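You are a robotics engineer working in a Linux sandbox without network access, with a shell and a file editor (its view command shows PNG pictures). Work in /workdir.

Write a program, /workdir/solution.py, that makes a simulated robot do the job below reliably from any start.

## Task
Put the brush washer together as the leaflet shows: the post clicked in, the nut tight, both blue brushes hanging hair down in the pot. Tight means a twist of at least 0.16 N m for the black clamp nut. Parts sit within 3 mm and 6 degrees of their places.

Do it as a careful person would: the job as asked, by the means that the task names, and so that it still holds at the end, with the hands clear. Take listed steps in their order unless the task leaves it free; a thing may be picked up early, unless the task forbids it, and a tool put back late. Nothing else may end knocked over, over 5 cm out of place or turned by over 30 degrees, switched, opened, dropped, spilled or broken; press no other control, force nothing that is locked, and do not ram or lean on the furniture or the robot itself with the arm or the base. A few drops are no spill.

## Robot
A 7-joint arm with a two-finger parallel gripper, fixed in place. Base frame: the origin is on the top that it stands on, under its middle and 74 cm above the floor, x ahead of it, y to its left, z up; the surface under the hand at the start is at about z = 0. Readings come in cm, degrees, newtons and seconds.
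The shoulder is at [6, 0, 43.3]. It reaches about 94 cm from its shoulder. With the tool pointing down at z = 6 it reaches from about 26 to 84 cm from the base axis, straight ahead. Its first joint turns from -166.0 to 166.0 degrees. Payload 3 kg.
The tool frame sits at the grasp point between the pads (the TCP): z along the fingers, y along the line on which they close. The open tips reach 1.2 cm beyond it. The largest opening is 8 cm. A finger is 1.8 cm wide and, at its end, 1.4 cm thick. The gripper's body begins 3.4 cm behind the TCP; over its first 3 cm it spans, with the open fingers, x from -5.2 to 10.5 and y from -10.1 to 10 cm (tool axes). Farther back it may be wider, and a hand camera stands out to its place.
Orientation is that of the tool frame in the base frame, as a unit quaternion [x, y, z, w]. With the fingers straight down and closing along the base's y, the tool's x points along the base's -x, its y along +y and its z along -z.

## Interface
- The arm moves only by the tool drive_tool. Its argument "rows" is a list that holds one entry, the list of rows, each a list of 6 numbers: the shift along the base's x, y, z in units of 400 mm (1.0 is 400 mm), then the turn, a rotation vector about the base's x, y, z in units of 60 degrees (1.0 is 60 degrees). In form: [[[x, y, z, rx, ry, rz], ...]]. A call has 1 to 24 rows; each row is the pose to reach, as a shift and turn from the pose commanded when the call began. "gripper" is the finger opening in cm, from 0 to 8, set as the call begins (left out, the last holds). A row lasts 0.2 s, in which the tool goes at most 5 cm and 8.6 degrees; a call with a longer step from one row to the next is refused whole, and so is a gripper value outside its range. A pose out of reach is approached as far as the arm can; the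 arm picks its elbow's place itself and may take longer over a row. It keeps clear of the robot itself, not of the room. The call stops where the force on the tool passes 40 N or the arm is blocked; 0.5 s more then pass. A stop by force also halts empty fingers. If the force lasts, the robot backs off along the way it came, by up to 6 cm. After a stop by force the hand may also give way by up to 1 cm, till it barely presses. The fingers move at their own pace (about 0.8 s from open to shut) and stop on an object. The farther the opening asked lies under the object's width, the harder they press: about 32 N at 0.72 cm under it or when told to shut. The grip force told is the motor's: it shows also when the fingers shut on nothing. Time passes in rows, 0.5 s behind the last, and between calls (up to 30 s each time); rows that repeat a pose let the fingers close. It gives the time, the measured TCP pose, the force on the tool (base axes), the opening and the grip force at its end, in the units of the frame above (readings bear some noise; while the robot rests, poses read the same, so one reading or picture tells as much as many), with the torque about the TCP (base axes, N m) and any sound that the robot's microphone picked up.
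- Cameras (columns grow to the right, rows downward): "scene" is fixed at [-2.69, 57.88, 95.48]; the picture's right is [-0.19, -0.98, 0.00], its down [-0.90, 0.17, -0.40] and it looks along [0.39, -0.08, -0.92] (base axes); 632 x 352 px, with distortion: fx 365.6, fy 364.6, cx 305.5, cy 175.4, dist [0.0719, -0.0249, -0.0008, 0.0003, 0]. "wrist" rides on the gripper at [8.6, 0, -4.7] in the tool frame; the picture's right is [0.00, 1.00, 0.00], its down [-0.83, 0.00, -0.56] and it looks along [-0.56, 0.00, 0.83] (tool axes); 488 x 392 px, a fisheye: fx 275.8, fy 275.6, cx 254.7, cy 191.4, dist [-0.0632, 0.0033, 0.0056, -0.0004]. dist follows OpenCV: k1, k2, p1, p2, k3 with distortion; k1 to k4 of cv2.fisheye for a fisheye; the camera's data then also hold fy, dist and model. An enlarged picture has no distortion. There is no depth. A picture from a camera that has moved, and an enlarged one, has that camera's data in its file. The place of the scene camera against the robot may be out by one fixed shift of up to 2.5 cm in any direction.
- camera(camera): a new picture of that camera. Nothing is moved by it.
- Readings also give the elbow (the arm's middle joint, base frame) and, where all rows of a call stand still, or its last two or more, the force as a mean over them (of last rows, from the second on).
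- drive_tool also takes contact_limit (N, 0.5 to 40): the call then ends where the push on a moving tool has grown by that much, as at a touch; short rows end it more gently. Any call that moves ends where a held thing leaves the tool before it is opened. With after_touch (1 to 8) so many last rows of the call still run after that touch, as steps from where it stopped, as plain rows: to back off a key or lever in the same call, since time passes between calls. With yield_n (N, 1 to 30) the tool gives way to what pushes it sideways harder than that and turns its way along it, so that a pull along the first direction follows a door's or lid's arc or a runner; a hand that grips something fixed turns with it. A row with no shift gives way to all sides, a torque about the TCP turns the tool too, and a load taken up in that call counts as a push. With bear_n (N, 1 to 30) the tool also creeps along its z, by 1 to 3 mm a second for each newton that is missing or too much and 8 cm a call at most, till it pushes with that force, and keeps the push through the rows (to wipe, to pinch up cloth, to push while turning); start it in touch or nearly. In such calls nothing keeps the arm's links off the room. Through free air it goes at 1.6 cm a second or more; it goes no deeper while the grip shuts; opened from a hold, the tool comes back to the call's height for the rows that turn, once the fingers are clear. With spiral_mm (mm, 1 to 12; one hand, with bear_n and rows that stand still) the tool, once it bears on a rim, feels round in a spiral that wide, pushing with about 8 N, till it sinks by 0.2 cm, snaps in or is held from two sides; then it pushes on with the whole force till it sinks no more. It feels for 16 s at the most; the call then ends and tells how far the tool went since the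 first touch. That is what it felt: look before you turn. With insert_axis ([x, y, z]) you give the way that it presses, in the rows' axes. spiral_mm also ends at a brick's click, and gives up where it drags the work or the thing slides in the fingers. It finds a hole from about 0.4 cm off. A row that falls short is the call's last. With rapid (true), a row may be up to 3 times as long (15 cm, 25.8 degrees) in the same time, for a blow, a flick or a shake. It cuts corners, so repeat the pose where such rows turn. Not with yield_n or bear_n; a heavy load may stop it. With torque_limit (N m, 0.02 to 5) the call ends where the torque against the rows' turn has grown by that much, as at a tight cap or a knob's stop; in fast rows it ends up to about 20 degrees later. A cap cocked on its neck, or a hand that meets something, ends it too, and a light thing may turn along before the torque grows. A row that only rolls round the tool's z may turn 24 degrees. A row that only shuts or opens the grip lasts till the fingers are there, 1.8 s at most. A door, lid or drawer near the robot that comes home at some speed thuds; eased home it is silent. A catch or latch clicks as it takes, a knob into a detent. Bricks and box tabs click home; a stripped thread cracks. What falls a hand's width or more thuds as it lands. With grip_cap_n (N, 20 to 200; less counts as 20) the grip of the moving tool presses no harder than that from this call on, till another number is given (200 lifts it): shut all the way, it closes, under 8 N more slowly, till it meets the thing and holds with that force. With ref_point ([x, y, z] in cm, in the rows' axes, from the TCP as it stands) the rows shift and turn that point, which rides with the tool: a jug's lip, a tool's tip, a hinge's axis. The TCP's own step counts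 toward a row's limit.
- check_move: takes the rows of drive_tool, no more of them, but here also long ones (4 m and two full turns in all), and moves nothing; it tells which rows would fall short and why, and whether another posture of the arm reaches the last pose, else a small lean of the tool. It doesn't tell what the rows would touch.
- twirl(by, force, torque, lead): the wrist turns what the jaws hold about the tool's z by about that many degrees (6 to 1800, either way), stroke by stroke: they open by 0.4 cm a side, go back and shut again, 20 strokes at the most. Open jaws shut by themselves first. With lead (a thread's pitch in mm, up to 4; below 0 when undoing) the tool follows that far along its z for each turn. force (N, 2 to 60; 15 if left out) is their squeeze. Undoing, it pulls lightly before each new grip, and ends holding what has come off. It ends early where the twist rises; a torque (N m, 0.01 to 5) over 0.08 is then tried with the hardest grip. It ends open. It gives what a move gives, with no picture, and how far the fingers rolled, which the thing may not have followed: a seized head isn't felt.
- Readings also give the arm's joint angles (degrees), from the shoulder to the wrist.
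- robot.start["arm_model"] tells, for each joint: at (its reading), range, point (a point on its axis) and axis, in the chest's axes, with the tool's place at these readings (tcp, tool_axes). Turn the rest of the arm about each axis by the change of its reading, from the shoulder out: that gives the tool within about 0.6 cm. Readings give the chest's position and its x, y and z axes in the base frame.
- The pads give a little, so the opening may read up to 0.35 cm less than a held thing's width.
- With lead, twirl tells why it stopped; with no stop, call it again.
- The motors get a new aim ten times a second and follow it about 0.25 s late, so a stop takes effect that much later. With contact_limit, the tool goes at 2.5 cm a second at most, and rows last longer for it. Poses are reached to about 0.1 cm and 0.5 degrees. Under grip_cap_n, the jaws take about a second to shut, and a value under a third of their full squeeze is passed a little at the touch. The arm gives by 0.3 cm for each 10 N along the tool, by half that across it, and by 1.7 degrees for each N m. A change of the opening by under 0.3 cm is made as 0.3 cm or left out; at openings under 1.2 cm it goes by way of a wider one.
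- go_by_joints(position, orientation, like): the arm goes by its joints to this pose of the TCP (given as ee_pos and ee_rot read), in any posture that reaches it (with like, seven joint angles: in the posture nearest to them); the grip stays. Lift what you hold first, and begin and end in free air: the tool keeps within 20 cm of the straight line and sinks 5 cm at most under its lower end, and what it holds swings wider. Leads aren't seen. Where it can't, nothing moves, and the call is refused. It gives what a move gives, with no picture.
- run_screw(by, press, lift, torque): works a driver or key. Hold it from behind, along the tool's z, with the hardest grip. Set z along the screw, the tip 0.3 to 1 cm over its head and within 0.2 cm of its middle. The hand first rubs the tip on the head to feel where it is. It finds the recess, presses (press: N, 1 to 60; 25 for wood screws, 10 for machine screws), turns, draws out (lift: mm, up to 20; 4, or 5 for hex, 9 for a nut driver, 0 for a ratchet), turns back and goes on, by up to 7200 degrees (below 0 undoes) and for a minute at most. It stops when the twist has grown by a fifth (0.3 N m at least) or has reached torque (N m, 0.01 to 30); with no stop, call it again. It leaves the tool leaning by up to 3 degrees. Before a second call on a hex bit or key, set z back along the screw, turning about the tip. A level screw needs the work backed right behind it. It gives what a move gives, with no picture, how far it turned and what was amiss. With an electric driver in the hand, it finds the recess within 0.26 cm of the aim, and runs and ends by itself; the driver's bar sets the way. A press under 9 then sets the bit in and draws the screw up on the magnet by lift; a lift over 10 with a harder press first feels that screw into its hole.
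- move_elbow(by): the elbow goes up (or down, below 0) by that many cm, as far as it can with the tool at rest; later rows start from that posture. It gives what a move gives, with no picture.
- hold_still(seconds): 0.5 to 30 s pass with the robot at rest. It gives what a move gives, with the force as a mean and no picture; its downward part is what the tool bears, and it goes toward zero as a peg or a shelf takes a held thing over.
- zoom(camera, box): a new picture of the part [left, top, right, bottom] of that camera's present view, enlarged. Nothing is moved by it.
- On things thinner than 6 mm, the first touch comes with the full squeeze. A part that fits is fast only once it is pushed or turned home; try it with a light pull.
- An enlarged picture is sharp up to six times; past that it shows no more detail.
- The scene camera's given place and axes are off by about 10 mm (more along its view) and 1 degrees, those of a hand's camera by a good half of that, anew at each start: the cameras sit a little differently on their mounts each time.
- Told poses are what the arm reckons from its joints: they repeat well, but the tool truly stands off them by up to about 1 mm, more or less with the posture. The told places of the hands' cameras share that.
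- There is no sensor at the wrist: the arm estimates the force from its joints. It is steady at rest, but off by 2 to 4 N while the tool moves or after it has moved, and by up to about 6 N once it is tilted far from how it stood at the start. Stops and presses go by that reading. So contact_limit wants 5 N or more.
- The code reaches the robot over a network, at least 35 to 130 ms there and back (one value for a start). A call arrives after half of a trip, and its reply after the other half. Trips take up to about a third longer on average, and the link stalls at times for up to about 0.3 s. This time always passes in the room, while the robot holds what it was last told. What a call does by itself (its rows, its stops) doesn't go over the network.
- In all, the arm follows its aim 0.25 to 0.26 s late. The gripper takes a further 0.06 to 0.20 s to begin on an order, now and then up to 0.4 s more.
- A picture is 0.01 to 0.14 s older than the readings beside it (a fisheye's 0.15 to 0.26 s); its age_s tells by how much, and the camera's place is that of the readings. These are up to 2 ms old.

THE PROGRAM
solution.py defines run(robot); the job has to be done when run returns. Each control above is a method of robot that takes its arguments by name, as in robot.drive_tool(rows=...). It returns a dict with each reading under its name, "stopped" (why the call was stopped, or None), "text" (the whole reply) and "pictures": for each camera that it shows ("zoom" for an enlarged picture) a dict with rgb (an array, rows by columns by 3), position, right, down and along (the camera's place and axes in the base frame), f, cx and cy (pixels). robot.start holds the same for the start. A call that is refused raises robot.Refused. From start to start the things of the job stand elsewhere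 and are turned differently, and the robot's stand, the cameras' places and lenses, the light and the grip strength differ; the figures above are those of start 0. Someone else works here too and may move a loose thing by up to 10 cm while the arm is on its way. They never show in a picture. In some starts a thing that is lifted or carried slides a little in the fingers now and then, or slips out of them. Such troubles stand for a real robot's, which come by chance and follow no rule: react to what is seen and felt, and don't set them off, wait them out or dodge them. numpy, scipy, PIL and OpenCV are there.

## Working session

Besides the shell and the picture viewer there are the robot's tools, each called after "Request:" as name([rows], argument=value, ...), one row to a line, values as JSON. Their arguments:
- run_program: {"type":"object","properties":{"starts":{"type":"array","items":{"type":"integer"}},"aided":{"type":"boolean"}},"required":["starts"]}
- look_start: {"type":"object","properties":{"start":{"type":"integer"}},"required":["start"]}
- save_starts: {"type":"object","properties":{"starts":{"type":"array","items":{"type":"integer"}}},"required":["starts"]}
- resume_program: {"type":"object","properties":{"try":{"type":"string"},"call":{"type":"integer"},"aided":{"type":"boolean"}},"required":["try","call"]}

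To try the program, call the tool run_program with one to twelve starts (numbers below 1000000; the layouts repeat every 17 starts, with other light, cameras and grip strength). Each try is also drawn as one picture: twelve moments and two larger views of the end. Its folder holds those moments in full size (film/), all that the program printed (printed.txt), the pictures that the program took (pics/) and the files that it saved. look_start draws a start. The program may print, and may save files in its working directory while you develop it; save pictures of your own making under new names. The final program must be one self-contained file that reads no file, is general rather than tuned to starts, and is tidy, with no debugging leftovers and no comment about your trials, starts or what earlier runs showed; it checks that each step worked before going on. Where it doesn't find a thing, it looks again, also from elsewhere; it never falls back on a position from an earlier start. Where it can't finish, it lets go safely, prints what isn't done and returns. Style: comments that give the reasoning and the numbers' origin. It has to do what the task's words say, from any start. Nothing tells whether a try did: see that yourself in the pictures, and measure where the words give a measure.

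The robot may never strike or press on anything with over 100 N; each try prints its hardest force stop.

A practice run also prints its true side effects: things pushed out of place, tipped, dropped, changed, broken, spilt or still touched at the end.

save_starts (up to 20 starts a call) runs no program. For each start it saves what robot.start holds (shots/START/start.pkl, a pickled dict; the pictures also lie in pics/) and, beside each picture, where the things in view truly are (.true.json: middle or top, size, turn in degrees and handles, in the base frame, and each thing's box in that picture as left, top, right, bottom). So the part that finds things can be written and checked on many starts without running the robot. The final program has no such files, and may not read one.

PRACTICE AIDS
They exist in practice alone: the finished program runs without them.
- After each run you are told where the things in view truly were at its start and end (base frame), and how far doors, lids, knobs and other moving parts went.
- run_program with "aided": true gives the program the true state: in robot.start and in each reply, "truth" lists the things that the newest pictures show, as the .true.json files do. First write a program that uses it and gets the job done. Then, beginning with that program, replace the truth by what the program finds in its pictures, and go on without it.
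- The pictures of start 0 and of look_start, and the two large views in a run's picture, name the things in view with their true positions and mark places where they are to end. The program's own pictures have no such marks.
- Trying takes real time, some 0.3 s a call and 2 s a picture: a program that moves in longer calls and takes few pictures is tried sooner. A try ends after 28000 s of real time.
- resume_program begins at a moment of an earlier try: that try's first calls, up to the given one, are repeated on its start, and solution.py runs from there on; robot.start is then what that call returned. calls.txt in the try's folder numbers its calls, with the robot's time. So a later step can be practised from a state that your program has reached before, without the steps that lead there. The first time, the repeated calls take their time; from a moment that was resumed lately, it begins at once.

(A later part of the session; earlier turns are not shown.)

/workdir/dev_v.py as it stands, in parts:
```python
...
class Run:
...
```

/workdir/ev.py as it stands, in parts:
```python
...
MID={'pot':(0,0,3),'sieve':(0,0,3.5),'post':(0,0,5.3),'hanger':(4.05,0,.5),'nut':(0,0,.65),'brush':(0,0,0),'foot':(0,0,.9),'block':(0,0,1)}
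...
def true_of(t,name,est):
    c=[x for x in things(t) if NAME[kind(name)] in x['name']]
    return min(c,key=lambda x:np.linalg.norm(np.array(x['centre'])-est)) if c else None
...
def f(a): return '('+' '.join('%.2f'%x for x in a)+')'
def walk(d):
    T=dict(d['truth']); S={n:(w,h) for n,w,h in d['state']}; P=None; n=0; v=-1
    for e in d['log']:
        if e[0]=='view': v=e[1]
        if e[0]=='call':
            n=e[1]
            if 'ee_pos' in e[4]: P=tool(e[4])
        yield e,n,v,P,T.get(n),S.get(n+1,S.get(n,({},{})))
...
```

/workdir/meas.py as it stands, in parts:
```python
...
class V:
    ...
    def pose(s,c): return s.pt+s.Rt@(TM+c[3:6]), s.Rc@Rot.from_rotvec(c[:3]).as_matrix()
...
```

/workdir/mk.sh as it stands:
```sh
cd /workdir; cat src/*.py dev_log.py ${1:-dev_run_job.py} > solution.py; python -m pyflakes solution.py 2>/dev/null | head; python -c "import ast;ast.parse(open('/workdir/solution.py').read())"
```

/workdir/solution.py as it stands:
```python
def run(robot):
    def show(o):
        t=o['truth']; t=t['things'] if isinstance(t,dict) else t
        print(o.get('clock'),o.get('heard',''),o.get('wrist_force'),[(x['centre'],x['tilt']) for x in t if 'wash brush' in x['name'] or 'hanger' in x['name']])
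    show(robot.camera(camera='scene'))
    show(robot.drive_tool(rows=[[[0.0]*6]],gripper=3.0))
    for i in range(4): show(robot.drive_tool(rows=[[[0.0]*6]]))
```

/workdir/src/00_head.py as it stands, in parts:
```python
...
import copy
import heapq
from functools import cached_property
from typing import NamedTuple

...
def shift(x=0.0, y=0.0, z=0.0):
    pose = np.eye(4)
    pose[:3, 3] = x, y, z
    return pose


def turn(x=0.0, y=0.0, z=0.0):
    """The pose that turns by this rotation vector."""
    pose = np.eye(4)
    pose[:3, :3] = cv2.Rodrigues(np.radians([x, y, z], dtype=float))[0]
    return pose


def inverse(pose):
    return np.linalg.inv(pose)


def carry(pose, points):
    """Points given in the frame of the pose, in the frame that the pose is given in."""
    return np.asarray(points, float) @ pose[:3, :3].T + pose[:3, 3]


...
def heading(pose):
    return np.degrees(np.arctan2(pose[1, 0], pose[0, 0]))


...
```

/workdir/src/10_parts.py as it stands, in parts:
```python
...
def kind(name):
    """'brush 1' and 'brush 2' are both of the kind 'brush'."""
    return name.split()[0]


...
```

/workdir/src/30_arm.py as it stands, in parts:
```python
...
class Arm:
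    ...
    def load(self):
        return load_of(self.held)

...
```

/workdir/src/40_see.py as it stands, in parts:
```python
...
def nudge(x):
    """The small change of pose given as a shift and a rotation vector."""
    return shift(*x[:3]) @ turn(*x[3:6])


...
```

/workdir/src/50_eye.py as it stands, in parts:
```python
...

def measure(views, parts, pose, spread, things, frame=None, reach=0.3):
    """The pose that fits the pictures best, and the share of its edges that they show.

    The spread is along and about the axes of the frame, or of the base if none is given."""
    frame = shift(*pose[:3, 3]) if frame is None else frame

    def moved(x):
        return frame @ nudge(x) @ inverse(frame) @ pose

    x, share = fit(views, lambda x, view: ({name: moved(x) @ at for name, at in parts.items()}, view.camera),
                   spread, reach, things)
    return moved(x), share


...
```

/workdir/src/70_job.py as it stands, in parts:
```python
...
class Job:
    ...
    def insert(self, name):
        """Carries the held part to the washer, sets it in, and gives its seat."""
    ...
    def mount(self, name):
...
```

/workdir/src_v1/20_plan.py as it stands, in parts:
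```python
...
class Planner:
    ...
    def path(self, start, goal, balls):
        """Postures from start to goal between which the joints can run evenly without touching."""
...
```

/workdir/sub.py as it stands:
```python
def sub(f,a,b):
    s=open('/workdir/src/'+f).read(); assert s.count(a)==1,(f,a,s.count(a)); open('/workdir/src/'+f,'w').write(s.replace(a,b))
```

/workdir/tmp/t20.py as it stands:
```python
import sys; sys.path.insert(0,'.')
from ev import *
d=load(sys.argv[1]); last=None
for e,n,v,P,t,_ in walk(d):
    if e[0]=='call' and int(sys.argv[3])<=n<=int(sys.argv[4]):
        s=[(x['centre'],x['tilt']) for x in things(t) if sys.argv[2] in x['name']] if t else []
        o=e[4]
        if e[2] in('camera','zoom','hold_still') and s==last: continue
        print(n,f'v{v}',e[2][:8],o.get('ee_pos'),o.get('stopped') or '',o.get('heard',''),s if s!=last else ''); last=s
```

```bash
cd /workdir && sh mk.sh; python ev.py '017_start1*' near setback | grep -B1 "between the" | cut -c1-140; python tmp/t20.py 017_start103 'sieve' 90 135 | cut -c1-170 | grep -v "^[0-9]* v[0-9]* go_by_jo [^(]*$"; python tmp/t20.py 017_start101 'sieve' 88 98 | cut -c1-170; python ev.py 017_start102 235-262 lower slip hold twirl| cut -c1-150; python - <<'E'
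import sys; sys.path.insert(0,'.')
from ev import *
d=load('017_start108'); L=d['log']
i=[i for i,e in enumerate(L) if e[0]=='say' and 'refused' in e[1]][0]
for e in L[i-5:i]:
    print(e[0],e[1] if e[0]=='say' else (e[2],e[4].get('ee_pos'),e[4].get('joint angles')) if e[0]=='call' else '')
E
```

```text
110 v38 near sieve 0.44 0.05 [-0.0 -0.0 0.0 0.01 0.02 0.01] 
110 v38 setback the sieve is not between the fingers 
--
228 v91 near nut 0.31 0.0 [-0.02 0.01 0.03 -0.0 -0.0 -0.0] 
228 v91 setback the nut is not between the fingers 
90 v32 drive_to [26.95, 22.12, 13.98] stopped in row 10: the held thing left the tool; the commanded pose is now the measured one  [([26.4, 22.3, 3.5], 0)]
91 v32 drive_to [26.95, 22.12, 13.97]   
92 v32 drive_to [27.73, 23.39, 19.83]   
100 v34 drive_to [14.83, 32.77, 49.96]   
106 v36 drive_to [27.0, 23.48, 10.94]   [([24.8, 27.7, 3.5], 0)]
107 v36 drive_to [26.49, 22.52, 6.52]   
111 v38 drive_to [26.48, 22.52, 6.54]   
112 v38 drive_to [27.23, 23.86, 12.36]   
120 v40 drive_to [14.74, 32.84, 50.01]   
126 v42 drive_to [25.37, 28.83, 10.92]   
127 v42 drive_to [24.79, 27.81, 6.5]   
131 v44 drive_to [24.83, 27.81, 6.03]   
132 v44 drive_to [24.83, 27.81, 6.03]   
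88 v31 hold_sti [87.32, 22.89, 6.48]   [([87.6, 23.1, 3.5], 0)]
91 v33 drive_to [87.52, 23.02, 6.12]   
92 v33 drive_to [87.52, 23.02, 6.13]   
96 v35 drive_to [87.57, 23.06, 14.3] stopped in row 11: the held thing left the tool; the commanded pose is now the measured one  [([87.4, 23.5, 3.5], 0)]
97 v35 drive_to [87.58, 23.05, 14.3]   
98 v35 drive_to [84.99, 21.54, 19.46]   
# 017_start102 table 0.03
235 v93 hold nut 0.23 0.38 2.52 [0.09 0.01 0.33 -0.0 -0.03 0.0]  H(0.04 0.11 0.16) t0
235 v93 slip nut [0.09 0.01 0.33 -0.0 -0.03 0.0]  H(0.04 0.11 0.16) t0
241 v95 hold nut 0.18 0.18 2.52 [0.0 -0.0 -0.0 0.03 -0.04 -0.01]  H(-0.05 0.05 0.30) t0
246 v98 hold nut 0.19 0.19 2.52 [0.0 0.0 0.0 0.02 -0.04 -0.01]  H(-0.08 0.01 0.26) t0
249 v99 lower True 0.34 [-0.05 -0.03 -0.34 0.09 -0.13 0.22] [ 0.  -0.7  2.6]  H(-0.08 0.01 0.31) t0 F(0.04 0.17 -0.59)
252 v101 hold nut 0.31 0.31 2.52 [-0.0 -0.0 -0.01 0.04 0.01 -0.01]  H(-0.07 0.01 0.31) t0
256 v102 twirl 1030.0 None 0.12 [-0.02 0.09 0.22 0.11 0.81 131.16] 
257 v102 twirl 900.0 None 0.02 [0.05 -0.04 0.32 -0.72 0.72 131.67] 
258 v102 twirl 255.0 the twist at the wrist rose to the torque asked for -0.13 [0.06 0.02 0.47 -0.39 -0.44 -21.73] 
call ('zoom', None, None)
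view 
measure 
say hold hanger 0.85 0.85 6.36 [-0.0, 0.0, -0.02, -0.0, 0.11, -0.01]
call ('go_by_joints', [5.49, 44.65, 20.37], [92.4, 11.2, -10.2, 156.0, -37.6, -8.7, -61.9])
```

```bash
cd /workdir && rm -rf src_v2 && cp -r src src_v2 && python - <<'E'
from sub import sub
sub('00_head.py','import heapq\n','import heapq\nimport itertools\n')
s=open('src/50_eye.py').read()
a=s.index('def measure(')
s=s[:a]+'''def nudges(x=(0,), z=(0,), about_y=(0,), about_z=(0,)):
    return np.array([n for n in itertools.product(x, (0,), z, (0,), about_y, about_z) if any(n)], float)


def likelier(kept, rival):
    """Of two measurements the one that begins from the known pose, unless the other is clearly better."""
    return rival if rival[1] > kept[1] + 0.08 else kept


def measure(views, parts, pose, spread, things, frame=None, reach=0.3, rivals=()):
    """The pose that fits the pictures best, and the share of its edges that they show.

    The spread is along and about the axes of the frame; if none is given, x points level away from
    the last camera and z up.  An edge easily locks on to its neighbour, so a poor fit is begun anew
    from each of the rival nudges."""
    if frame is None:
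        x, y, _ = (pose - views[-1].camera)[:3, 3]
        frame = shift(*pose[:3, 3]) @ turn(z=np.degrees(np.arctan2(y, x)))

    def fitted(start):
        def moved(x):
            return frame @ nudge(start + x) @ inverse(frame) @ pose

        x, share = fit(views, lambda x, view: ({name: moved(x) @ at for name, at in parts.items()}, view.camera),
                       spread, reach, things)
        return moved(x), share

    kept = fitted(np.zeros(6))
    if kept[1] > 0.8 or not len(rivals):
        return kept
    return likelier(kept, max(map(fitted, rivals), key=lambda rival: rival[1]))


NEARER_OR_FARTHER = nudges(x=(-0.6, -0.4, -0.2, 0.2, 0.4, 0.6))

'''
open('src/50_eye.py','w').write(s)
E
cat > tmp/t23.py <<'E'
# offline: new sight and near, and the washer tracker, against truth
import sys; sys.path.insert(0,'.')
from ev import *
MS=pickle.load(open('tmp/mounts2.pkl','rb')); E={}
def flat(p,z): return shift(*p[:2,3],z)@turn(z=heading(p))
for r in list(MS)[int(sys.argv[2])::2]:
    R=Run(r.split('/')[1]); L=[]; R.mount[:]=MS[r]; prev=None
    for e,n,v,P,t,(w,h) in walk(R.__dict__):
        if e[0] in('measure','say'): L.append(e)
        if e[0]=='call' and e[2]=='hold_still': w0=w
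        if sys.argv[1]=='s' and e[0]=='say' and e[1].startswith('sight'):
            m=L[-2]; name=list(m[2])[-1]; exp=dict([s for s in R.state if s[0]<=n][-1][1])[name].copy(); k=kind(name)
            if k!='brush': exp[2,3]+=-.05-R.table
            x=true_of(t,name,carry(exp,MID[k])); V=[R.V[i] for i in m[1]]
            p,s=measure(V,m[2],exp,(.3,.3,.03,.1,.1,2),m[5],reach=.5,rivals=NEARER_OR_FARTHER); prev=(p,V)
            if x: E.setdefault(('sight',k),[]).append((s,np.linalg.norm((carry(p,MID[k])-x['centre'])[:2]),np.linalg.norm((carry(exp,MID[k])-x['centre'])[:2])))
        if sys.argv[1]=='s' and e[0]=='say' and e[1].startswith('near'):
            m=L[-3]; x=true_of(t,name,carry(exp,MID[k])); V=[R.V[i] for i in m[1]]
            p,s=measure(V,m[2],prev[0],(.2,.2,.03,.1,.1,1),m[5],rivals=NEARER_OR_FARTHER)
            st=measure([R.V[i] for i in L[-2][1]],m[2],p,(.03,)*6,m[5],reach=.05)[1]
            if x: E.setdefault(('near',k),[]).append((st,np.linalg.norm((carry(p,MID[k])-x['centre'])[:2]),s))
        if sys.argv[1]=='f' and e[0]=='say' and e[1].startswith('foot'):
            m=[q for q in L[-3:] if q[0]=='measure' and 'foot' in q[2]][0]; x=true_of(t,'foot',0); V=[R.V[i] for i in m[1]]
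            if not x or 'hanger' in m[2]: continue
            for zs in (1e-3,.02,.05):
                p,s=measure(V,m[2],flat(m[3],-.05),(.15,.15,zs,1e-3,1e-3,.7),m[5],reach=.5)
                E.setdefault(('foot',zs),[]).append((s,np.linalg.norm(p[:2,3]-x['centre'][:2]),abs((heading(p)-x['yaw']+90)%180-90)))
for k in sorted(E):
    a=np.array(E[k]); print(k,len(a),'share',f(np.percentile(a[:,0],(0,10,50))),'err',f(np.percentile(a[:,1],(50,90,100))),'other',f(np.percentile(a[:,2],(0,50,90,100))),'bad',[f(b) for b in a if b[1]>.25])
E
(python tmp/t23.py s 0 > tmp/o0; python tmp/t23.py f 0 >> tmp/o0) & (python tmp/t23.py s 1 > tmp/o1; python tmp/t23.py f 1 >> tmp/o1); wait; cat tmp/o0 tmp/o1 | sort
```

```text
('foot', 0.001) 157 share (0.30 0.65 0.79) err (0.07 0.16 0.74) other (0.00 0.22 0.53 5.10) bad ['(0.54 0.26 0.38)', '(0.74 0.25 0.82)', '(0.30 0.74 5.10)']
('foot', 0.001) 178 share (0.52 0.64 0.81) err (0.07 0.13 0.25) other (0.00 0.19 0.37 0.83) bad []
('foot', 0.02) 157 share (0.28 0.69 0.80) err (0.07 0.16 0.74) other (0.00 0.21 0.49 5.13) bad ['(0.56 0.26 0.37)', '(0.77 0.25 0.84)', '(0.28 0.74 5.13)']
('foot', 0.02) 178 share (0.51 0.67 0.81) err (0.07 0.12 0.24) other (0.00 0.18 0.36 0.86) bad []
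('foot', 0.05) 157 share (0.29 0.72 0.82) err (0.07 0.14 0.75) other (0.00 0.22 0.45 5.07) bad ['(0.29 0.75 5.07)']
('foot', 0.05) 178 share (0.52 0.72 0.82) err (0.07 0.12 0.24) other (0.00 0.18 0.37 0.83) bad []
('near', 'brush') 18 share (0.33 0.54 0.83) err (0.06 0.13 0.46) other (0.46 0.87 0.90 0.92) bad ['(0.33 0.46 0.46)']
('near', 'brush') 20 share (0.73 0.77 0.84) err (0.07 0.09 0.21) other (0.68 0.87 0.90 0.91) bad []
('near', 'hanger') 8 share (0.86 0.88 0.91) err (0.06 0.10 0.11) other (0.81 0.91 0.93 0.95) bad []
('near', 'hanger') 9 share (0.84 0.84 0.91) err (0.06 0.09 0.09) other (0.83 0.89 0.92 0.93) bad []
('near', 'nut') 8 share (0.49 0.58 0.64) err (0.09 0.15 0.20) other (0.60 0.62 0.71 0.74) bad []
('near', 'nut') 9 share (0.00 0.51 0.67) err (0.07 1.83 8.57) other (0.31 0.66 0.71 0.73) bad ['(0.00 8.57 0.31)']
('near', 'post') 10 share (0.75 0.77 0.81) err (0.10 0.10 0.11) other (0.75 0.84 0.85 0.86) bad []
('near', 'post') 8 share (0.79 0.79 0.81) err (0.06 0.14 0.20) other (0.81 0.86 0.88 0.88) bad []
('near', 'pot') 10 share (0.11 0.47 0.57) err (0.08 0.78 6.76) other (0.42 0.63 0.69 0.69) bad ['(0.11 6.76 0.42)']
('near', 'pot') 9 share (0.46 0.47 0.59) err (0.10 0.14 0.15) other (0.50 0.63 0.66 0.68) bad []
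('near', 'sieve') 13 share (0.06 0.30 0.75) err (0.10 1.21 5.52) other (0.36 0.75 0.80 0.85) bad ['(0.30 0.77 0.36)', '(0.34 1.23 0.36)', '(0.32 1.09 0.37)', '(0.06 5.52 0.43)', '(0.36 0.46 0.36)']
('near', 'sieve') 9 share (0.73 0.74 0.77) err (0.06 0.11 0.11) other (0.71 0.77 0.82 0.88) bad []
('sight', 'brush') 18 share (0.47 0.63 0.86) err (0.08 0.15 0.48) other (0.08 0.23 0.42 0.83) bad ['(0.68 0.25 0.83)', '(0.47 0.48 0.46)']
('sight', 'brush') 20 share (0.54 0.83 0.88) err (0.07 0.12 0.29) other (0.03 0.16 0.46 0.64) bad ['(0.80 0.29 0.06)']
('sight', 'hanger') 8 share (0.76 0.85 0.93) err (0.08 0.12 0.13) other (0.02 0.08 0.16 0.23) bad []
('sight', 'hanger') 9 share (0.84 0.86 0.88) err (0.04 0.09 0.16) other (0.02 0.12 0.15 0.18) bad []
('sight', 'nut') 8 share (0.54 0.57 0.67) err (0.13 0.20 0.23) other (0.05 0.07 0.13 0.21) bad []
('sight', 'nut') 9 share (0.54 0.58 0.69) err (0.12 0.17 0.18) other (0.09 0.10 0.16 0.22) bad []
('sight', 'post') 10 share (0.63 0.76 0.83) err (0.09 0.12 0.12) other (0.03 0.11 0.17 0.25) bad []
('sight', 'post') 8 share (0.79 0.79 0.84) err (0.06 0.14 0.21) other (0.03 0.07 0.14 0.15) bad []
('sight', 'pot') 10 share (0.56 0.61 0.69) err (0.09 0.12 0.13) other (0.05 0.10 0.14 0.14) bad []
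('sight', 'pot') 9 share (0.61 0.61 0.67) err (0.11 0.14 0.14) other (0.04 0.12 0.18 0.25) bad []
('sight', 'sieve') 13 share (0.35 0.38 0.74) err (0.10 1.06 1.30) other (0.06 0.19 1.09 1.37) bad ['(0.39 0.80 0.86)', '(0.38 1.30 1.37)', '(0.39 1.12 1.15)', '(0.35 0.47 0.48)']
('sight', 'sieve') 9 share (0.47 0.51 0.76) err (0.08 0.15 0.21) other (0.02 0.15 0.32 0.48) bad []
```

```bash
cd /workdir; ls; wc -l src/*.py dev_*.py; cat src/00_head.py src/10_parts.py
```

```text
calls.py
dev_base.py
dev_collect.py
dev_kin.py
dev_log.py
dev_run_job.py
dev_run_survey.py
dev_util.py
dev_v.py
ev.py
exp.py
exp_base.py
m1.py
m2.py
m3.py
meas.py
mk.sh
mont.py
moved.py
pics
runs
says.py
shots
show.py
solution.py
src
src_v1
src_v2
start0
sub.py
tmp
vm.py
vv.py
   96 src/00_head.py
  204 src/10_parts.py
  174 src/20_plan.py
  101 src/30_arm.py
  187 src/40_see.py
  136 src/45_find.py
   88 src/50_eye.py
  128 src/60_survey.py
  459 src/70_job.py
   40 dev_base.py
   38 dev_collect.py
   47 dev_kin.py
   30 dev_log.py
    5 dev_run_job.py
    5 dev_run_survey.py
   12 dev_util.py
   37 dev_v.py
 1787 total
"""Puts the brush washer together in the leaflet's order: pot, sieve, post, hanger, nut, brushes.

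The hand camera first surveys the table and is calibrated on the foot.  Each part is then measured
just before it is gripped, and again in the fingers above its place, by fitting its known edges to
the pictures.  It is set in under force limits and looked at once more before the next step begins.

Lengths are in cm, forces in N, angles in degrees (joint vectors in radians).  A pose is a 4x4
matrix in the base frame.
"""
import copy
import heapq
import itertools
from functools import cached_property
from typing import NamedTuple

import cv2
import numpy as np
from scipy import ndimage
from scipy.optimize import least_squares
from scipy.spatial.transform import Rotation


class Setback(Exception):
    """A step did not go as planned; it may be tried again after a fresh look."""


# ---------------------------------------------------------------- poses

UP = np.array([0.0, 0.0, 1.0])


def shift(x=0.0, y=0.0, z=0.0):
    pose = np.eye(4)
    pose[:3, 3] = x, y, z
    return pose


def turn(x=0.0, y=0.0, z=0.0):
    """The pose that turns by this rotation vector."""
    pose = np.eye(4)
    pose[:3, :3] = cv2.Rodrigues(np.radians([x, y, z], dtype=float))[0]
    return pose


def inverse(pose):
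    return np.linalg.inv(pose)


def carry(pose, points):
    """Points given in the frame of the pose, in the frame that the pose is given in."""
    return np.asarray(points, float) @ pose[:3, :3].T + pose[:3, 3]


def unit(vectors):
    return vectors / np.maximum(np.linalg.norm(vectors, axis=-1, keepdims=True), 1e-12)


def evenly(items, most):
    return items[np.linspace(0, len(items), min(most, len(items)), endpoint=False).astype(int)]


def heading(pose):
    return np.degrees(np.arctan2(pose[1, 0], pose[0, 0]))


def tilt(pose):
    return np.degrees(np.arccos(np.clip(pose[2, 2], -1, 1)))


def gap(a, b):
    return np.linalg.norm(a[:3, 3] - b[:3, 3])


def raised(pose, height):
    return shift(z=height) @ pose


def backed(tool, distance):
    """The tool pose drawn back along its fingers."""
    return tool @ shift(z=-distance)


def rotation_vectors(matrices):
    """Rotation vectors (radians) of a stack of rotation matrices."""
    m = matrices
    axis = np.stack([m[..., 2, 1] - m[..., 1, 2], m[..., 0, 2] - m[..., 2, 0],
                     m[..., 1, 0] - m[..., 0, 1]], -1)
    angle = np.arctan2(np.linalg.norm(axis, axis=-1), np.trace(m, axis1=-2, axis2=-1) - 1)
    return unit(axis) * angle[..., None]


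def fingers_down(yaw=0.0, lean=0.0):
    """Tool turned so that its camera side heads to yaw; a positive lean lifts the camera side."""
    return turn(z=yaw) @ turn(x=180) @ turn(y=lean)


# ---------------------------------------------------------------- shapes

def beyond(a, b):
    """Signed distance from a corner, given the signed distances from its two square faces."""
    return np.hypot(np.maximum(a, 0), np.maximum(b, 0)) + np.minimum(np.maximum(a, b), 0)


def along_lines(lines, spacing):
    """Points spread along straight lines, and the lines' direction at each."""
    points, ways = [], []
    for a, b in np.array(lines, float):
        count = int(np.clip(np.linalg.norm(b - a) / spacing, 1, 40))
        points.append(a + (b - a) * ((np.arange(count)[:, None] + 1) / (count + 1)))
        ways.append(np.tile(unit(b - a), (count, 1)))
    return np.concatenate(points), np.concatenate(ways)


class Prism:
    """An upright convex solid between two heights.  One of no height is a hole's rim on a face."""

    def __init__(self, outline, bottom, top, colour=None):
        self.corners, self.bottom, self.top, self.colour = np.array(outline, float), bottom, top, colour
        normals = unit((np.roll(self.corners, -1, 0) - self.corners)[:, ::-1] * (1, -1))
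        self.normals = np.r_[np.c_[normals, np.zeros(len(normals))], [UP, -UP]]
        self.offsets = np.r_[(normals * self.corners).sum(1), top, -bottom]

    def beside(self, points):
        return (points @ self.normals[:-2].T - self.offsets[:-2]).max(-1)

    def distance(self, points):
        return beyond(self.beside(points), np.maximum(self.bottom - points[..., 2], points[..., 2] - self.top))

    def edges(self, eye, spacing):
        rims = [np.c_[self.corners, np.full(len(self.corners), z)] for z in sorted({self.bottom, self.top})]
        lines = [line for rim in rims for line in zip(rim, np.roll(rim, -1, 0))]
        return along_lines(lines + (list(zip(*rims)) if len(rims) > 1 else []), spacing)

    def hides(self, points, eye):
        """Whether the line from each point to the eye passes through it, not just along its skin."""
        slope = (eye - points) @ self.normals.T + 1e-9
        crossing = (self.offsets - 0.02 - points @ self.normals.T) / slope
        return np.where(slope < 0, crossing, 0).max(1).clip(0) < np.where(slope > 0, crossing, 1).min(1).clip(max=1)


def box(half_x, half_y, bottom, top, colour=None, x=0.0, y=0.0):
    return Prism([(x + a * half_x, y + b * half_y) for a, b in ((-1, -1), (1, -1), (1, 1), (-1, 1))],
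                 bottom, top, colour)


class Rod(Prism):
    """A round upright solid.  One that runs on smoothly to a given radius at its top shows no rims."""

    def __init__(self, radius, bottom, top, colour=None, x=0.0, y=0.0, to=None):
        self.centre, self.radii = np.array([x, y, 0.0]), (radius, to or radius)
        self.smooth = to is not None
        super().__init__(self.ring(np.arange(16) * np.pi / 8, min(self.radii), 0)[:, :2], bottom, top, colour)

    def ring(self, angles, radius, z):
        return self.centre + np.c_[radius * np.cos(angles), radius * np.sin(angles), np.full(len(angles), z)]

    def beside(self, points):
        return np.hypot(points[..., 0] - self.centre[0], points[..., 1] - self.centre[1]) - max(self.radii)

    def edges(self, eye, spacing):
        found, ends = [np.zeros((2, 0, 3))], list(zip(self.radii, (self.bottom, self.top)))
        for radius, z in () if self.smooth else dict.fromkeys(ends):
            angles = np.linspace(0, 2 * np.pi, int(np.clip(2 * np.pi * radius / spacing, 4, 90)), endpoint=False)
            found.append((self.ring(angles, radius, z), np.c_[-np.sin(angles), np.cos(angles), 0 * angles]))
        x, y, z = eye - self.centre
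        if self.top > self.bottom:
            # Its sides show where a line from the eye just touches it, as wide as it is at the eye's height.
            wide = self.radii[0] + (self.radii[1] - self.radii[0]) * (z - self.bottom) / (self.top - self.bottom)
            if abs(wide) < np.hypot(x, y):
                angles = np.arctan2(y, x) + np.arccos(wide / np.hypot(x, y)) * np.array([-1, 1])
                found.append(along_lines(list(zip(*(self.ring(angles, *end) for end in ends))), spacing))
        return tuple(np.concatenate(each) for each in zip(*found))


def rim(radius, z, colour=None, x=0.0, y=0.0):
    return Rod(radius, z, z, colour, x, y)


class Lines:
    """Straight edges that bound no solid."""
    bottom = top = 0

    def __init__(self, *lines):
        self.lines = lines

    def edges(self, eye, spacing):
        return along_lines(self.lines, spacing)


class Cup(Rod):
    """A rod that is open at its top, so that what is in it shows through its mouth."""

    def hides(self, points, eye):
        mouth = points + (eye - points) * ((self.top - points[:, 2:]) / (eye[2] - points[:, 2:] + 1e-9))
        return super().hides(points, eye) & (np.maximum(self.beside(points), self.beside(mouth)) > 0)


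# ---------------------------------------------------------------- the parts
# Sizes were measured in close-up pictures.  The parts' own frames have z up as assembled, and:
#   foot    origin under its middle, x towards the round recess
#   pot, sieve, nut    origin under their middle
#   post    origin at the shoulder that sits on the foot
#   hanger  origin under its square hole, x towards the brush holes
#   brush   origin at the collar's face that rests on the hanger
#   page    origin at the middle of its lower edge, y up the page

FOOT_TOP, SOCKET_X, RECESS_X, RECESS_FLOOR = 1.8, -5.49, 2.5, 1.0
POT_FLOOR = 0.4
POST_SHOULDER, POST_TOP, POST_BOTTOM, BLOCK_TOP = 10.0, 12.0, -1.4, 2.0
HANGER_TOP, HOLES = 1.0, ((8.0, -2.0), (8.0, 2.0))
NUT_TOP, PITCH = 1.3, 0.1
BRUSH_ON_REST, REST_FLOOR = 1.6, 0.4

SOLIDS = {
    "foot": [box(7.8, 5.2, 0, FOOT_TOP, "green"), rim(4.3, FOOT_TOP, x=RECESS_X),
             box(0.71, 0.71, FOOT_TOP, FOOT_TOP, x=SOCKET_X)],
    "pot": [Cup(4.2, 0.04, 6.04, "grey"), rim(4.09, 6.04), rim(4.09, POT_FLOOR)],
    "sieve": [Rod(3.05, 0.1, 1.0), Rod(3.6, 1.0, 1.35), rim(3.48, 1.4), Rod(0.3, 1.4, 5.37, to=0.3), rim(0.47, 5.37),
              Rod(0.47, 5.37, 5.57, to=0.7), Rod(0.7, 5.57, 7.05, to=0.7), rim(0.64, 7.13, "black")],
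    "post": [box(0.6, 0.6, POST_BOTTOM, 0), box(0.8, 0.8, 0, POST_SHOULDER),
             box(0.5, 0.5, POST_SHOULDER, 10.7), Rod(0.3, 10.9, POST_TOP)],
    "block": [box(3, 3, 0, BLOCK_TOP, "wood")],
    "hanger": [Prism([(-1.3, -1.3), (6.5, -3.2), (9.4, -3.2), (9.4, 3.2), (6.5, 3.2), (-1.3, 1.3)],
                     0, HANGER_TOP, "red"), box(0.53, 0.53, HANGER_TOP, HANGER_TOP),
               *(rim(0.48, HANGER_TOP, x=x, y=y) for x, y in HOLES)],
    "nut": [Rod(0.7, 0, 0.45), rim(1.38, 0.45), Rod(1.38, 0.45, NUT_TOP, to=1.33), rim(1.33, NUT_TOP, "black"),
            rim(0.32, NUT_TOP)],
    "brush": [Rod(0.375, -3.8, 0, "blue"), rim(0.685, 0), Rod(0.685, 0, 2.3, "black", to=0.685),
              Rod(0.685, 2.3, 3.0, to=0.42), rim(0.42, 3.0), Rod(0.375, 3.0, 4.9, "blue", to=0.375),
              Rod(0.375, 4.9, 8.37, "blue", to=0.205), rim(0.205, 8.37), Rod(0.315, -6.0, -3.8, to=0.375),
              rim(0.315, -6.0), Rod(0.36, -6.75, -6.0, "brown", to=0.315), Rod(0.03, -8.45, -6.75, "brown", to=0.36)],
    "rest": [box(3.9, 4.3, 0, REST_FLOOR), box(3.9, 0.5, 0, 1.3, y=-3.8), box(3.9, 0.5, 0, 1.3, y=3.8)],
    # The clear edges of a finger's black pad, in the tool's axes from the middle of its face.
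    "pad": [Lines([(0.87, 0.2, 0.86), (0.87, 0.93, 0.86)], [(0.87, 0.93, 0.86), (0.87, 0.94, -0.7)],
                  [(0.67, 0.785, -0.7), (-0.74, 0.785, -0.7)], [(-0.74, 0.1, -0.7), (-0.74, 0.73, -0.7)])],
    # The plate that the robot is bolted to, above the table; the arm's base and trunk; the camera's pole.
    "robot": [box(18, 17.6, 6.5, 10.2, x=-3, y=4.3), box(11.5, 9.5, 0, 24, x=1.5), Rod(7.5, 24, 45, x=6),
              Rod(3.2, 10, 120, x=-16.1, y=17.2)],
    "wall": [box(300, 10, 0, 200, y=10)],
    "skirting": [box(70, 0.1, 0, 0)],
    # Until the parts are found, anything as tall as the post in its block may stand anywhere.
    "unknown": [box(200, 200, 0, BLOCK_TOP + POST_TOP)],
    # The leaflet's page with its largest drawings, and the folded card that bears it.
    "page": [Prism([(6.6, 3.2), (12.2, 2.2), (12.2, 6.4), (6.6, 5.4)], 0, 0, "red"),
             box(5.1, 3.4, 0, 0, x=10.1, y=4.3), box(21, 14.85, 0, 0, y=14.85), box(20.3, 4.4, 0, 0, y=13.7),
             Prism([(-18.9, 21.4), (-12.2, 19.9), (-10.3, 22.3), (-16.8, 24.0)], 0, 0, "green"),
             box(1.2, 0.4, 0, 0, "red", -15.0, 15.6), box(1.3, 0.4, 0, 0, "red", -10.8, 6.0),
             box(0.8, 0.5, 0, 0, "green", 5.9, 1.6), box(0.8, 0.5, 0, 0, "green", 5.9, 7.0)],
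    "leaflet": [Prism([(0, 0), (19.3, 0), (13.4, 26.5)], -21, 21)],
}
PAGE_SLOPE = turn(x=63.2)
LEAFLET_OF_PAGE = inverse(PAGE_SLOPE) @ turn(z=90) @ turn(x=90)

# Where the parts belong, in the foot's frame.
SEAT = {"pot": shift(RECESS_X, 0, RECESS_FLOOR),
        "sieve": shift(RECESS_X, 0, RECESS_FLOOR + POT_FLOOR),
        "post": shift(SOCKET_X, 0, FOOT_TOP),
        "hanger": shift(SOCKET_X, 0, FOOT_TOP + POST_SHOULDER),
        "nut": shift(SOCKET_X, 0, FOOT_TOP + POST_SHOULDER + HANGER_TOP)}


def kind(name):
    """'brush 1' and 'brush 2' are both of the kind 'brush'."""
    return name.split()[0]


def bodies(name):
    """The solids of a thing, without the rims drawn on them."""
    return [solid for solid in SOLIDS[kind(name)] if solid.top > solid.bottom]


def load_of(held):
    """Balls (x, y, z, radius) along the edges of a held part, to keep it clear of things."""
    points = [carry(hold, Prism.edges(solid, UP, 1.0)[0]) for name, hold in held.items() for solid in bodies(name)]
    points = evenly(np.concatenate([np.zeros((0, 3)), *points]), 70)
    return np.c_[points, np.full(len(points), 0.1)]


class World(dict):
    """The last seen pose of each thing, by name."""

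    def __init__(self):
        super().__init__(robot=np.eye(4))
        self.table = 0.0

    def but(self, *names):
        """The things that may hide the named ones."""
        return {name: pose for name, pose in self.items() if name not in (*names, "unknown", "wall", "rest")}

    def distance(self, points, skip=()):
        """How far each point is from the nearest thing; negative inside one."""
        nearest = np.full(points.shape[:-1], 99.0) if "table" in skip else points[..., 2] - self.table
        for name, pose in self.items():
            if name not in skip:
                local = carry(inverse(pose), points)
                for solid in bodies(name):
                    nearest = np.minimum(nearest, solid.distance(local))
        return nearest
```

```bash
cd /workdir; cat src/20_plan.py src/30_arm.py
```

```text
# ---------------------------------------------------------------- the arm's shape, postures and paths

FINGER_REACH, FINGER_HALF = 1.2, 0.9     # the tips beyond the TCP, and half a finger's width

# The hand as balls in the tool frame: body, the block on its back, camera and stalk, flange, wrist.
HAND_BALLS = np.array(
    [(x, y, -4.4, 1.0) for x in (-2, 0, 2) for y in np.linspace(-9.1, 9.1, 11)]
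    + [(0, y, z, 3.1) for y in (-7.2, -3.6, 0, 3.6, 7.2) for z in (-6.8, -11.0)]
    + [(-4.2, y, z, 1.0) for y in (-1.2, 1.2) for z in (-4.6, -7.2)]
    + [(9.0, 0, -5.3, 2.1), (6.3, 0, -6.8, 1.2), (4.0, 0, -7.8, 1.2)]
    + [(0, 0, -13.7, 5.0), (0, 0, -19.5, 5.5), (0, 0, -23.5, 5.5)])
HAND_MARGIN, ARM_MARGIN = 0.5, 1.5       # least room; the elbow's place is less certain than the hand's


def finger_balls(opening):
    half = opening / 2
    one = [(x, half + y, z, 0.45) for x in (-0.5, 0.5) for y in (0.45, 0.95) for z in (0.75, -0.3)]
    one = np.array(one + [(0, half + 1.4, -1.5, 0.9), (0, half + 1.9, -2.8, 0.9)])
    return np.r_[one, one * (1, -1, 1, 1)]


class Planner:
    """Kinematics from the arm's model, and the choice of postures and paths that keep clear."""

    def __init__(self, start, world):
        model, axes = start["arm_model"], np.array(start["chest axes"])
        self.world = world
        self.zero = np.radians(model["at"])
        self.low, self.high = np.radians(model["range"]).T
        self.points = np.array(model["point"]) @ axes + start["chest position"]
        self.axes = unit(np.array(model["axis"]) @ axes)
        self.cross = np.cross(np.eye(3), self.axes[:, None])
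        self.tool = shift(*(np.array(model["tcp"]) @ axes + start["chest position"]))
        self.tool[:3, :3] = Rotation.from_matrix((np.array(model["tool_axes"]) @ axes).T).as_matrix()
        self.shoulder = self.points[1]
        self.random = np.random.default_rng(0)

    def forward(self, joints):
        """Tool poses, and each joint's point and axis, for a stack of postures."""
        count = len(joints)
        pose = np.tile(np.eye(4), (count, 1, 1))
        points, axes = np.zeros((2, count, 7, 3))
        for j, (point, axis, cross) in enumerate(zip(self.points, self.axes, self.cross)):
            points[:, j] = pose[:, :3, :3] @ point + pose[:, :3, 3]
            axes[:, j] = pose[:, :3, :3] @ axis
            angle = (joints[:, j] - self.zero[j])[:, None, None]
            pose[:, :3, :3] = pose[:, :3, :3] @ (np.eye(3) + np.sin(angle) * cross
                                                 + (1 - np.cos(angle)) * (cross @ cross))
            pose[:, :3, 3] = points[:, j] - pose[:, :3, :3] @ point
        return pose @ self.tool, points, axes

    def solve(self, poses, joints, rounds=45, relax=1.0):
        """Damped least-squares postures for the poses, and whether each is reached.

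        With relax, the spare freedom draws the joints off their ends and the elbow upright."""
        arm = 30.0                       # cm that count as much as one radian
        middle, half = (self.low + self.high) / 2, (self.high - self.low) / 2
        for count in range(rounds + 1):
            now, points, axes = self.forward(joints)
            error = np.c_[(poses[:, :3, 3] - now[:, :3, 3]) / arm,
                          rotation_vectors(poses[:, :3, :3] @ now[:, :3, :3].swapaxes(1, 2))]
            if count == rounds:
                return joints, np.linalg.norm(error, axis=1) * arm < 0.1
            columns = np.concatenate([np.cross(axes, now[:, None, :3, 3] - points) / arm, axes], 2)
            jacobian = columns.swapaxes(1, 2)
            drift = -0.3 * ((joints - middle) / half) ** 9
            drift[:, 2] -= 0.05 * joints[:, 2]
            drift *= relax * (count < rounds - 8)
            wanted = error[..., None] - jacobian @ drift[..., None]
            step = drift + (columns @ np.linalg.solve(jacobian @ columns + 1e-3 * np.eye(6), wanted))[..., 0]
            step /= np.maximum(np.abs(step).max(1, keepdims=True) / 0.4, 1)
            joints = np.clip(joints + step, self.low + 0.04, self.high - 0.04)

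    def room(self, poses, balls, skip=()):
        """The least distance between the things and balls that ride on each of the poses."""
        centres = balls[:, :3] @ poses[:, :3, :3].swapaxes(1, 2) + poses[:, None, :3, 3]
        return (self.world.distance(centres, skip) - balls[:, 3]).min(1)

    def arm_room(self, points, axes):
        """The same for elbow, forearm and wrist, whose strut lies to one side of the sixth joint."""
        elbow, wrist, along, side = points[:, 3], points[:, 4], axes[:, 4], axes[:, 5]
        centres = np.stack([elbow, wrist - 30 * along, wrist - 22 * along, wrist - 14 * along + 7 * side,
                            wrist - 7 * along + 8 * side, wrist + 7 * side, wrist], 1)
        return (self.world.distance(centres) - (8, 6.5, 6, 4.5, 4.5, 5.5, 6)).min(1)

    def strain(self, joints):
        """A cost for postures near a joint's end, near the stretched arm or with the elbow swung out."""
        spare = np.degrees(np.minimum(joints - self.low, self.high - joints))
        stretch = np.maximum(60 - np.degrees(joints[:, 3]), 0)       # the arm is straight at 27
        return ((np.maximum(15 - spare, 0) / 7) ** 2).sum(1) + (stretch / 11) ** 2 \
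            + 0.4 * np.abs(joints[:, 2]) + 0.2 * np.abs(joints[:, 4])

    def rate(self, moves, joints, opening, skip=(), load=np.zeros((0, 4))):
        """Costs (inf where it can't be done) and first postures of moves, each a run of tool poses.

        The fingers, and a load, may touch the things named in skip."""
        moves = np.array(moves)
        count, steps = moves.shape[:2]
        flat = moves.reshape(-1, 4, 4)
        room = self.room(flat, HAND_BALLS) - HAND_MARGIN
        fingers = self.room(flat, np.r_[finger_balls(opening), load], (*skip, "table"))
        room = np.minimum(room, np.where(fingers > 0, 1.5 + fingers, -1)).reshape(count, steps).min(1)
        costs, postures = np.full(count, np.inf), np.zeros((count, 7))
        free = np.flatnonzero(room > 0)
        if not len(free):
            return costs, postures

        # Seeds: the wrist straight or rolled to either side, the last joint at either side of its middle.
        seeds = np.array([(0, 0.3, 0, 2.1, roll, 0.6 + 0.3 * abs(roll), last)
                          for roll in (0, 1.3, -1.3) for last in (-2.4, -0.8, 0.8)])
        index = np.repeat(free, len(seeds))
        trial = np.tile(seeds, (len(free), 1))
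        wrist = moves[index, -1, :3, 3] - 20 * moves[index, -1, :3, 2] - self.shoulder
        trial[:, 0] = np.arctan2(wrist[:, 1], wrist[:, 0])
        trial, reached = self.solve(moves[index, steps // 2], trial)
        index, trial = index[reached], trial[reached]
        if not len(index):
            return costs, postures
        first, reached = self.solve(moves[index, 0], trial, 15, 0)
        trial, strain, least = first, 0, room[index]
        for step in range(steps):
            trial, there = self.solve(moves[index, step], trial, 10, 0)
            reached &= there
            strain = np.maximum(strain, self.strain(trial))
            least = np.minimum(least, self.arm_room(*self.forward(trial)[1:]) - ARM_MARGIN)
        cost = strain + 0.5 * np.maximum(3 - least, 0) ** 2 + 0.15 * np.abs(first - joints).sum(1)
        for i in np.flatnonzero(reached & (least > 0)):
            if cost[i] < costs[index[i]]:
                costs[index[i]], postures[index[i]] = cost[i], first[i]
        return costs, postures

    def path(self, start, goal, balls):
        """Postures from start to goal between which the joints can run evenly without touching."""
        def room(joints):
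            poses, points, axes = self.forward(joints)
            return np.minimum(self.room(poses, balls), self.arm_room(points, axes) - 1), poses

        ends = np.array([start, goal])
        end_room, end_poses = room(ends)

        def clear(a, b, margin):
            # The margin wanted on the way narrows to what there is at the two ends.
            joints = np.linspace(a, b, int(np.abs(a - b).max() / 0.03) + 3)
            found, poses = room(joints)
            away = np.linalg.norm(poses[:, None, :3, 3] - end_poses[:, :3, 3], axis=2)
            return (found >= np.minimum(margin, (end_room - 0.2 * np.abs(end_room) - 0.1 + 0.15 * away).min(1))).all()

        # Stations on the way: both ends lifted, and postures with the hand high and drawn in.
        lifts = np.array([raised(pose, height) for pose in end_poses for height in (6, 13, 22)])
        lifted, reached = self.solve(lifts, np.repeat(ends, 3, 0), 20, 0)
        mix = self.random.random((45, 1))
        loose = start * mix + goal * (1 - mix) + self.random.normal(0, 0.25, (45, 7))
        loose[:, 1] -= self.random.uniform(0.1, 0.8, 45)
        own = np.repeat(ends, 4, 0)
        own[:, 1] -= np.tile((0.1, 0.2, 0.35, 0.55), 2)
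        stations = np.clip(np.r_[lifted[reached], own, loose], self.low + 0.1, self.high - 0.1)
        nodes = np.r_[ends, stations[room(stations)[0] > 3]]
        lengths = np.linalg.norm((nodes[:, None] - nodes) * (1.5, 1.5, 1, 1, 0.6, 0.6, 0.3), axis=2)
        for margin in (4.0, 2.0):
            queue, done = [(0.0, 0.0, [0])], set()
            while queue:
                _, length, route = heapq.heappop(queue)
                here = route[-1]
                if here in done or (len(route) > 1 and not clear(nodes[route[-2]], nodes[here], margin)):
                    continue
                if here == 1:
                    return nodes[route]
                done.add(here)
                for other in set(range(len(nodes))) - done:
                    further = length + lengths[here, other] + 0.1
                    heapq.heappush(queue, (further + lengths[other, 1], further, route + [other]))
        raise Setback("no clear way for the arm")


# ---------------------------------------------------------------- moving

class Arm:
    """Moves the robot and keeps track of its last readings and of the pose last commanded."""

    def __init__(self, robot, planner):
        self.robot, self.planner = robot, planner
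        self.opening = 8.0
        self.held = {}                   # the held part's pose in the tool frame, by its name
        self.heard = ""
        self.note(robot.start)
        self.aim = self.pose

    def note(self, reply):
        self.reply = reply
        self.pose = shift(*reply["ee_pos"])
        self.pose[:3, :3] = Rotation.from_quat(reply["ee_rot"]).as_matrix()
        self.joints = np.radians(reply["joint angles"])
        self.width = reply["width"]
        self.force = np.array(reply.get("mean force", reply["wrist_force"]))
        self.heard += " " + str(reply.get("heard", ""))
        # The thinnest grip, on the pot's wall, still reads 0.3 cm.
        if self.held and (self.width < 0.15 or "left the tool" in str(reply["stopped"])):
            self.aim = self.pose
            raise Setback(f"the {self.held.popitem()[0]} slipped out of the fingers")
        return reply

    def holding(self, tool):
        """Where the held part is, by its name, if the tool is at that pose."""
        return {name: tool @ hold for name, hold in self.held.items()}

    @property
    def load(self):
        return load_of(self.held)

    def rows_to(self, goal, fractions):
        move = (goal[:3, 3] - self.aim[:3, 3]) / 40
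        spin = np.degrees(rotation_vectors(goal[:3, :3] @ self.aim[:3, :3].T)) / 60
        return [[(np.r_[move, spin] * fraction).tolist() for fraction in fractions]]

    def line(self, goal, step=3.0, rest=0, **options):
        """Goes straight to the pose, step cm a row, and rests there; False if it was stopped."""
        while True:
            angle = np.degrees(np.linalg.norm(rotation_vectors(goal[:3, :3] @ self.aim[:3, :3].T)))
            count = max(int(np.ceil(max(gap(goal, self.aim) / step, angle / 6))), 1)
            now = min(count, 24 - rest)
            fractions = [(i + 1) / count for i in range(now)] + [1.0] * (rest if now == count else 0)
            rows = self.rows_to(goal, fractions)
            if self.note(self.robot.drive_tool(rows=rows, **options))["stopped"]:
                self.aim = self.pose
                return False
            if now == count:
                self.aim = goal
                return True
            last = np.array(rows[0][-1])
            position = self.aim[:3, 3] + 40 * last[:3]
            self.aim = turn(*(60 * last[3:])) @ self.aim
            self.aim[:3, 3] = position

    def wobble(self, goal, radius):
        """Goes to the pose in three level circles round the straight way, as one feels for a tight fit."""
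        steps = np.arange(1, 25)
        rows = np.array(self.rows_to(goal, steps / 24))
        rows[0, :-1, :2] += radius / 40 * np.c_[np.cos(steps * np.pi / 4), np.sin(steps * np.pi / 4)][:-1]
        stopped = self.note(self.robot.drive_tool(rows=rows.tolist(), contact_limit=15))["stopped"]
        self.aim = self.pose if stopped else goal

    def grip(self, opening, **options):
        self.opening = opening
        self.note(self.robot.drive_tool(rows=[[[0.0] * 6]], gripper=opening, **options))
        return self.width

    def travel(self, goal, posture):
        """Goes to the pose, in that posture, by a path that keeps clear of everything known."""
        route = self.planner.path(self.joints, posture, np.r_[HAND_BALLS, finger_balls(self.width), self.load])
        # Short legs keep the robot's own joint motion near the one that was checked.
        legs = np.concatenate([np.linspace(a, b, int(np.abs((b - a) * (1, 1, 1, 1, 1, 1, 0.5)).max() / 0.8) + 2)[1:]
                               for a, b in zip(route, route[1:])])
        poses = self.planner.forward(legs)[0]
        poses[-1] = goal
        for pose, joints in zip(poses, legs):
            try:
                reply = self.robot.go_by_joints(
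                    position=pose[:3, 3].tolist(), like=np.degrees(joints).tolist(),
                    orientation=Rotation.from_matrix(pose[:3, :3]).as_quat().tolist())
            except self.robot.Refused as refusal:
                raise Setback(f"the arm refused its way ({refusal})")
            self.note(reply)
            self.aim = self.pose if reply["stopped"] else pose
            if reply["stopped"] or gap(self.pose, pose) > 1:
                raise Setback(f"the arm was stopped on its way ({reply['stopped']})")

    def go(self, moves, skip=()):
        """Travels to the beginning of the best of the moves; tells which, or None if none can be made."""
        costs, postures = self.planner.rate(moves, self.joints, self.width, skip, self.load)
        if np.isinf(costs.min()):
            return None
        self.travel(moves[costs.argmin()][0], postures[costs.argmin()])
        return costs.argmin()
```

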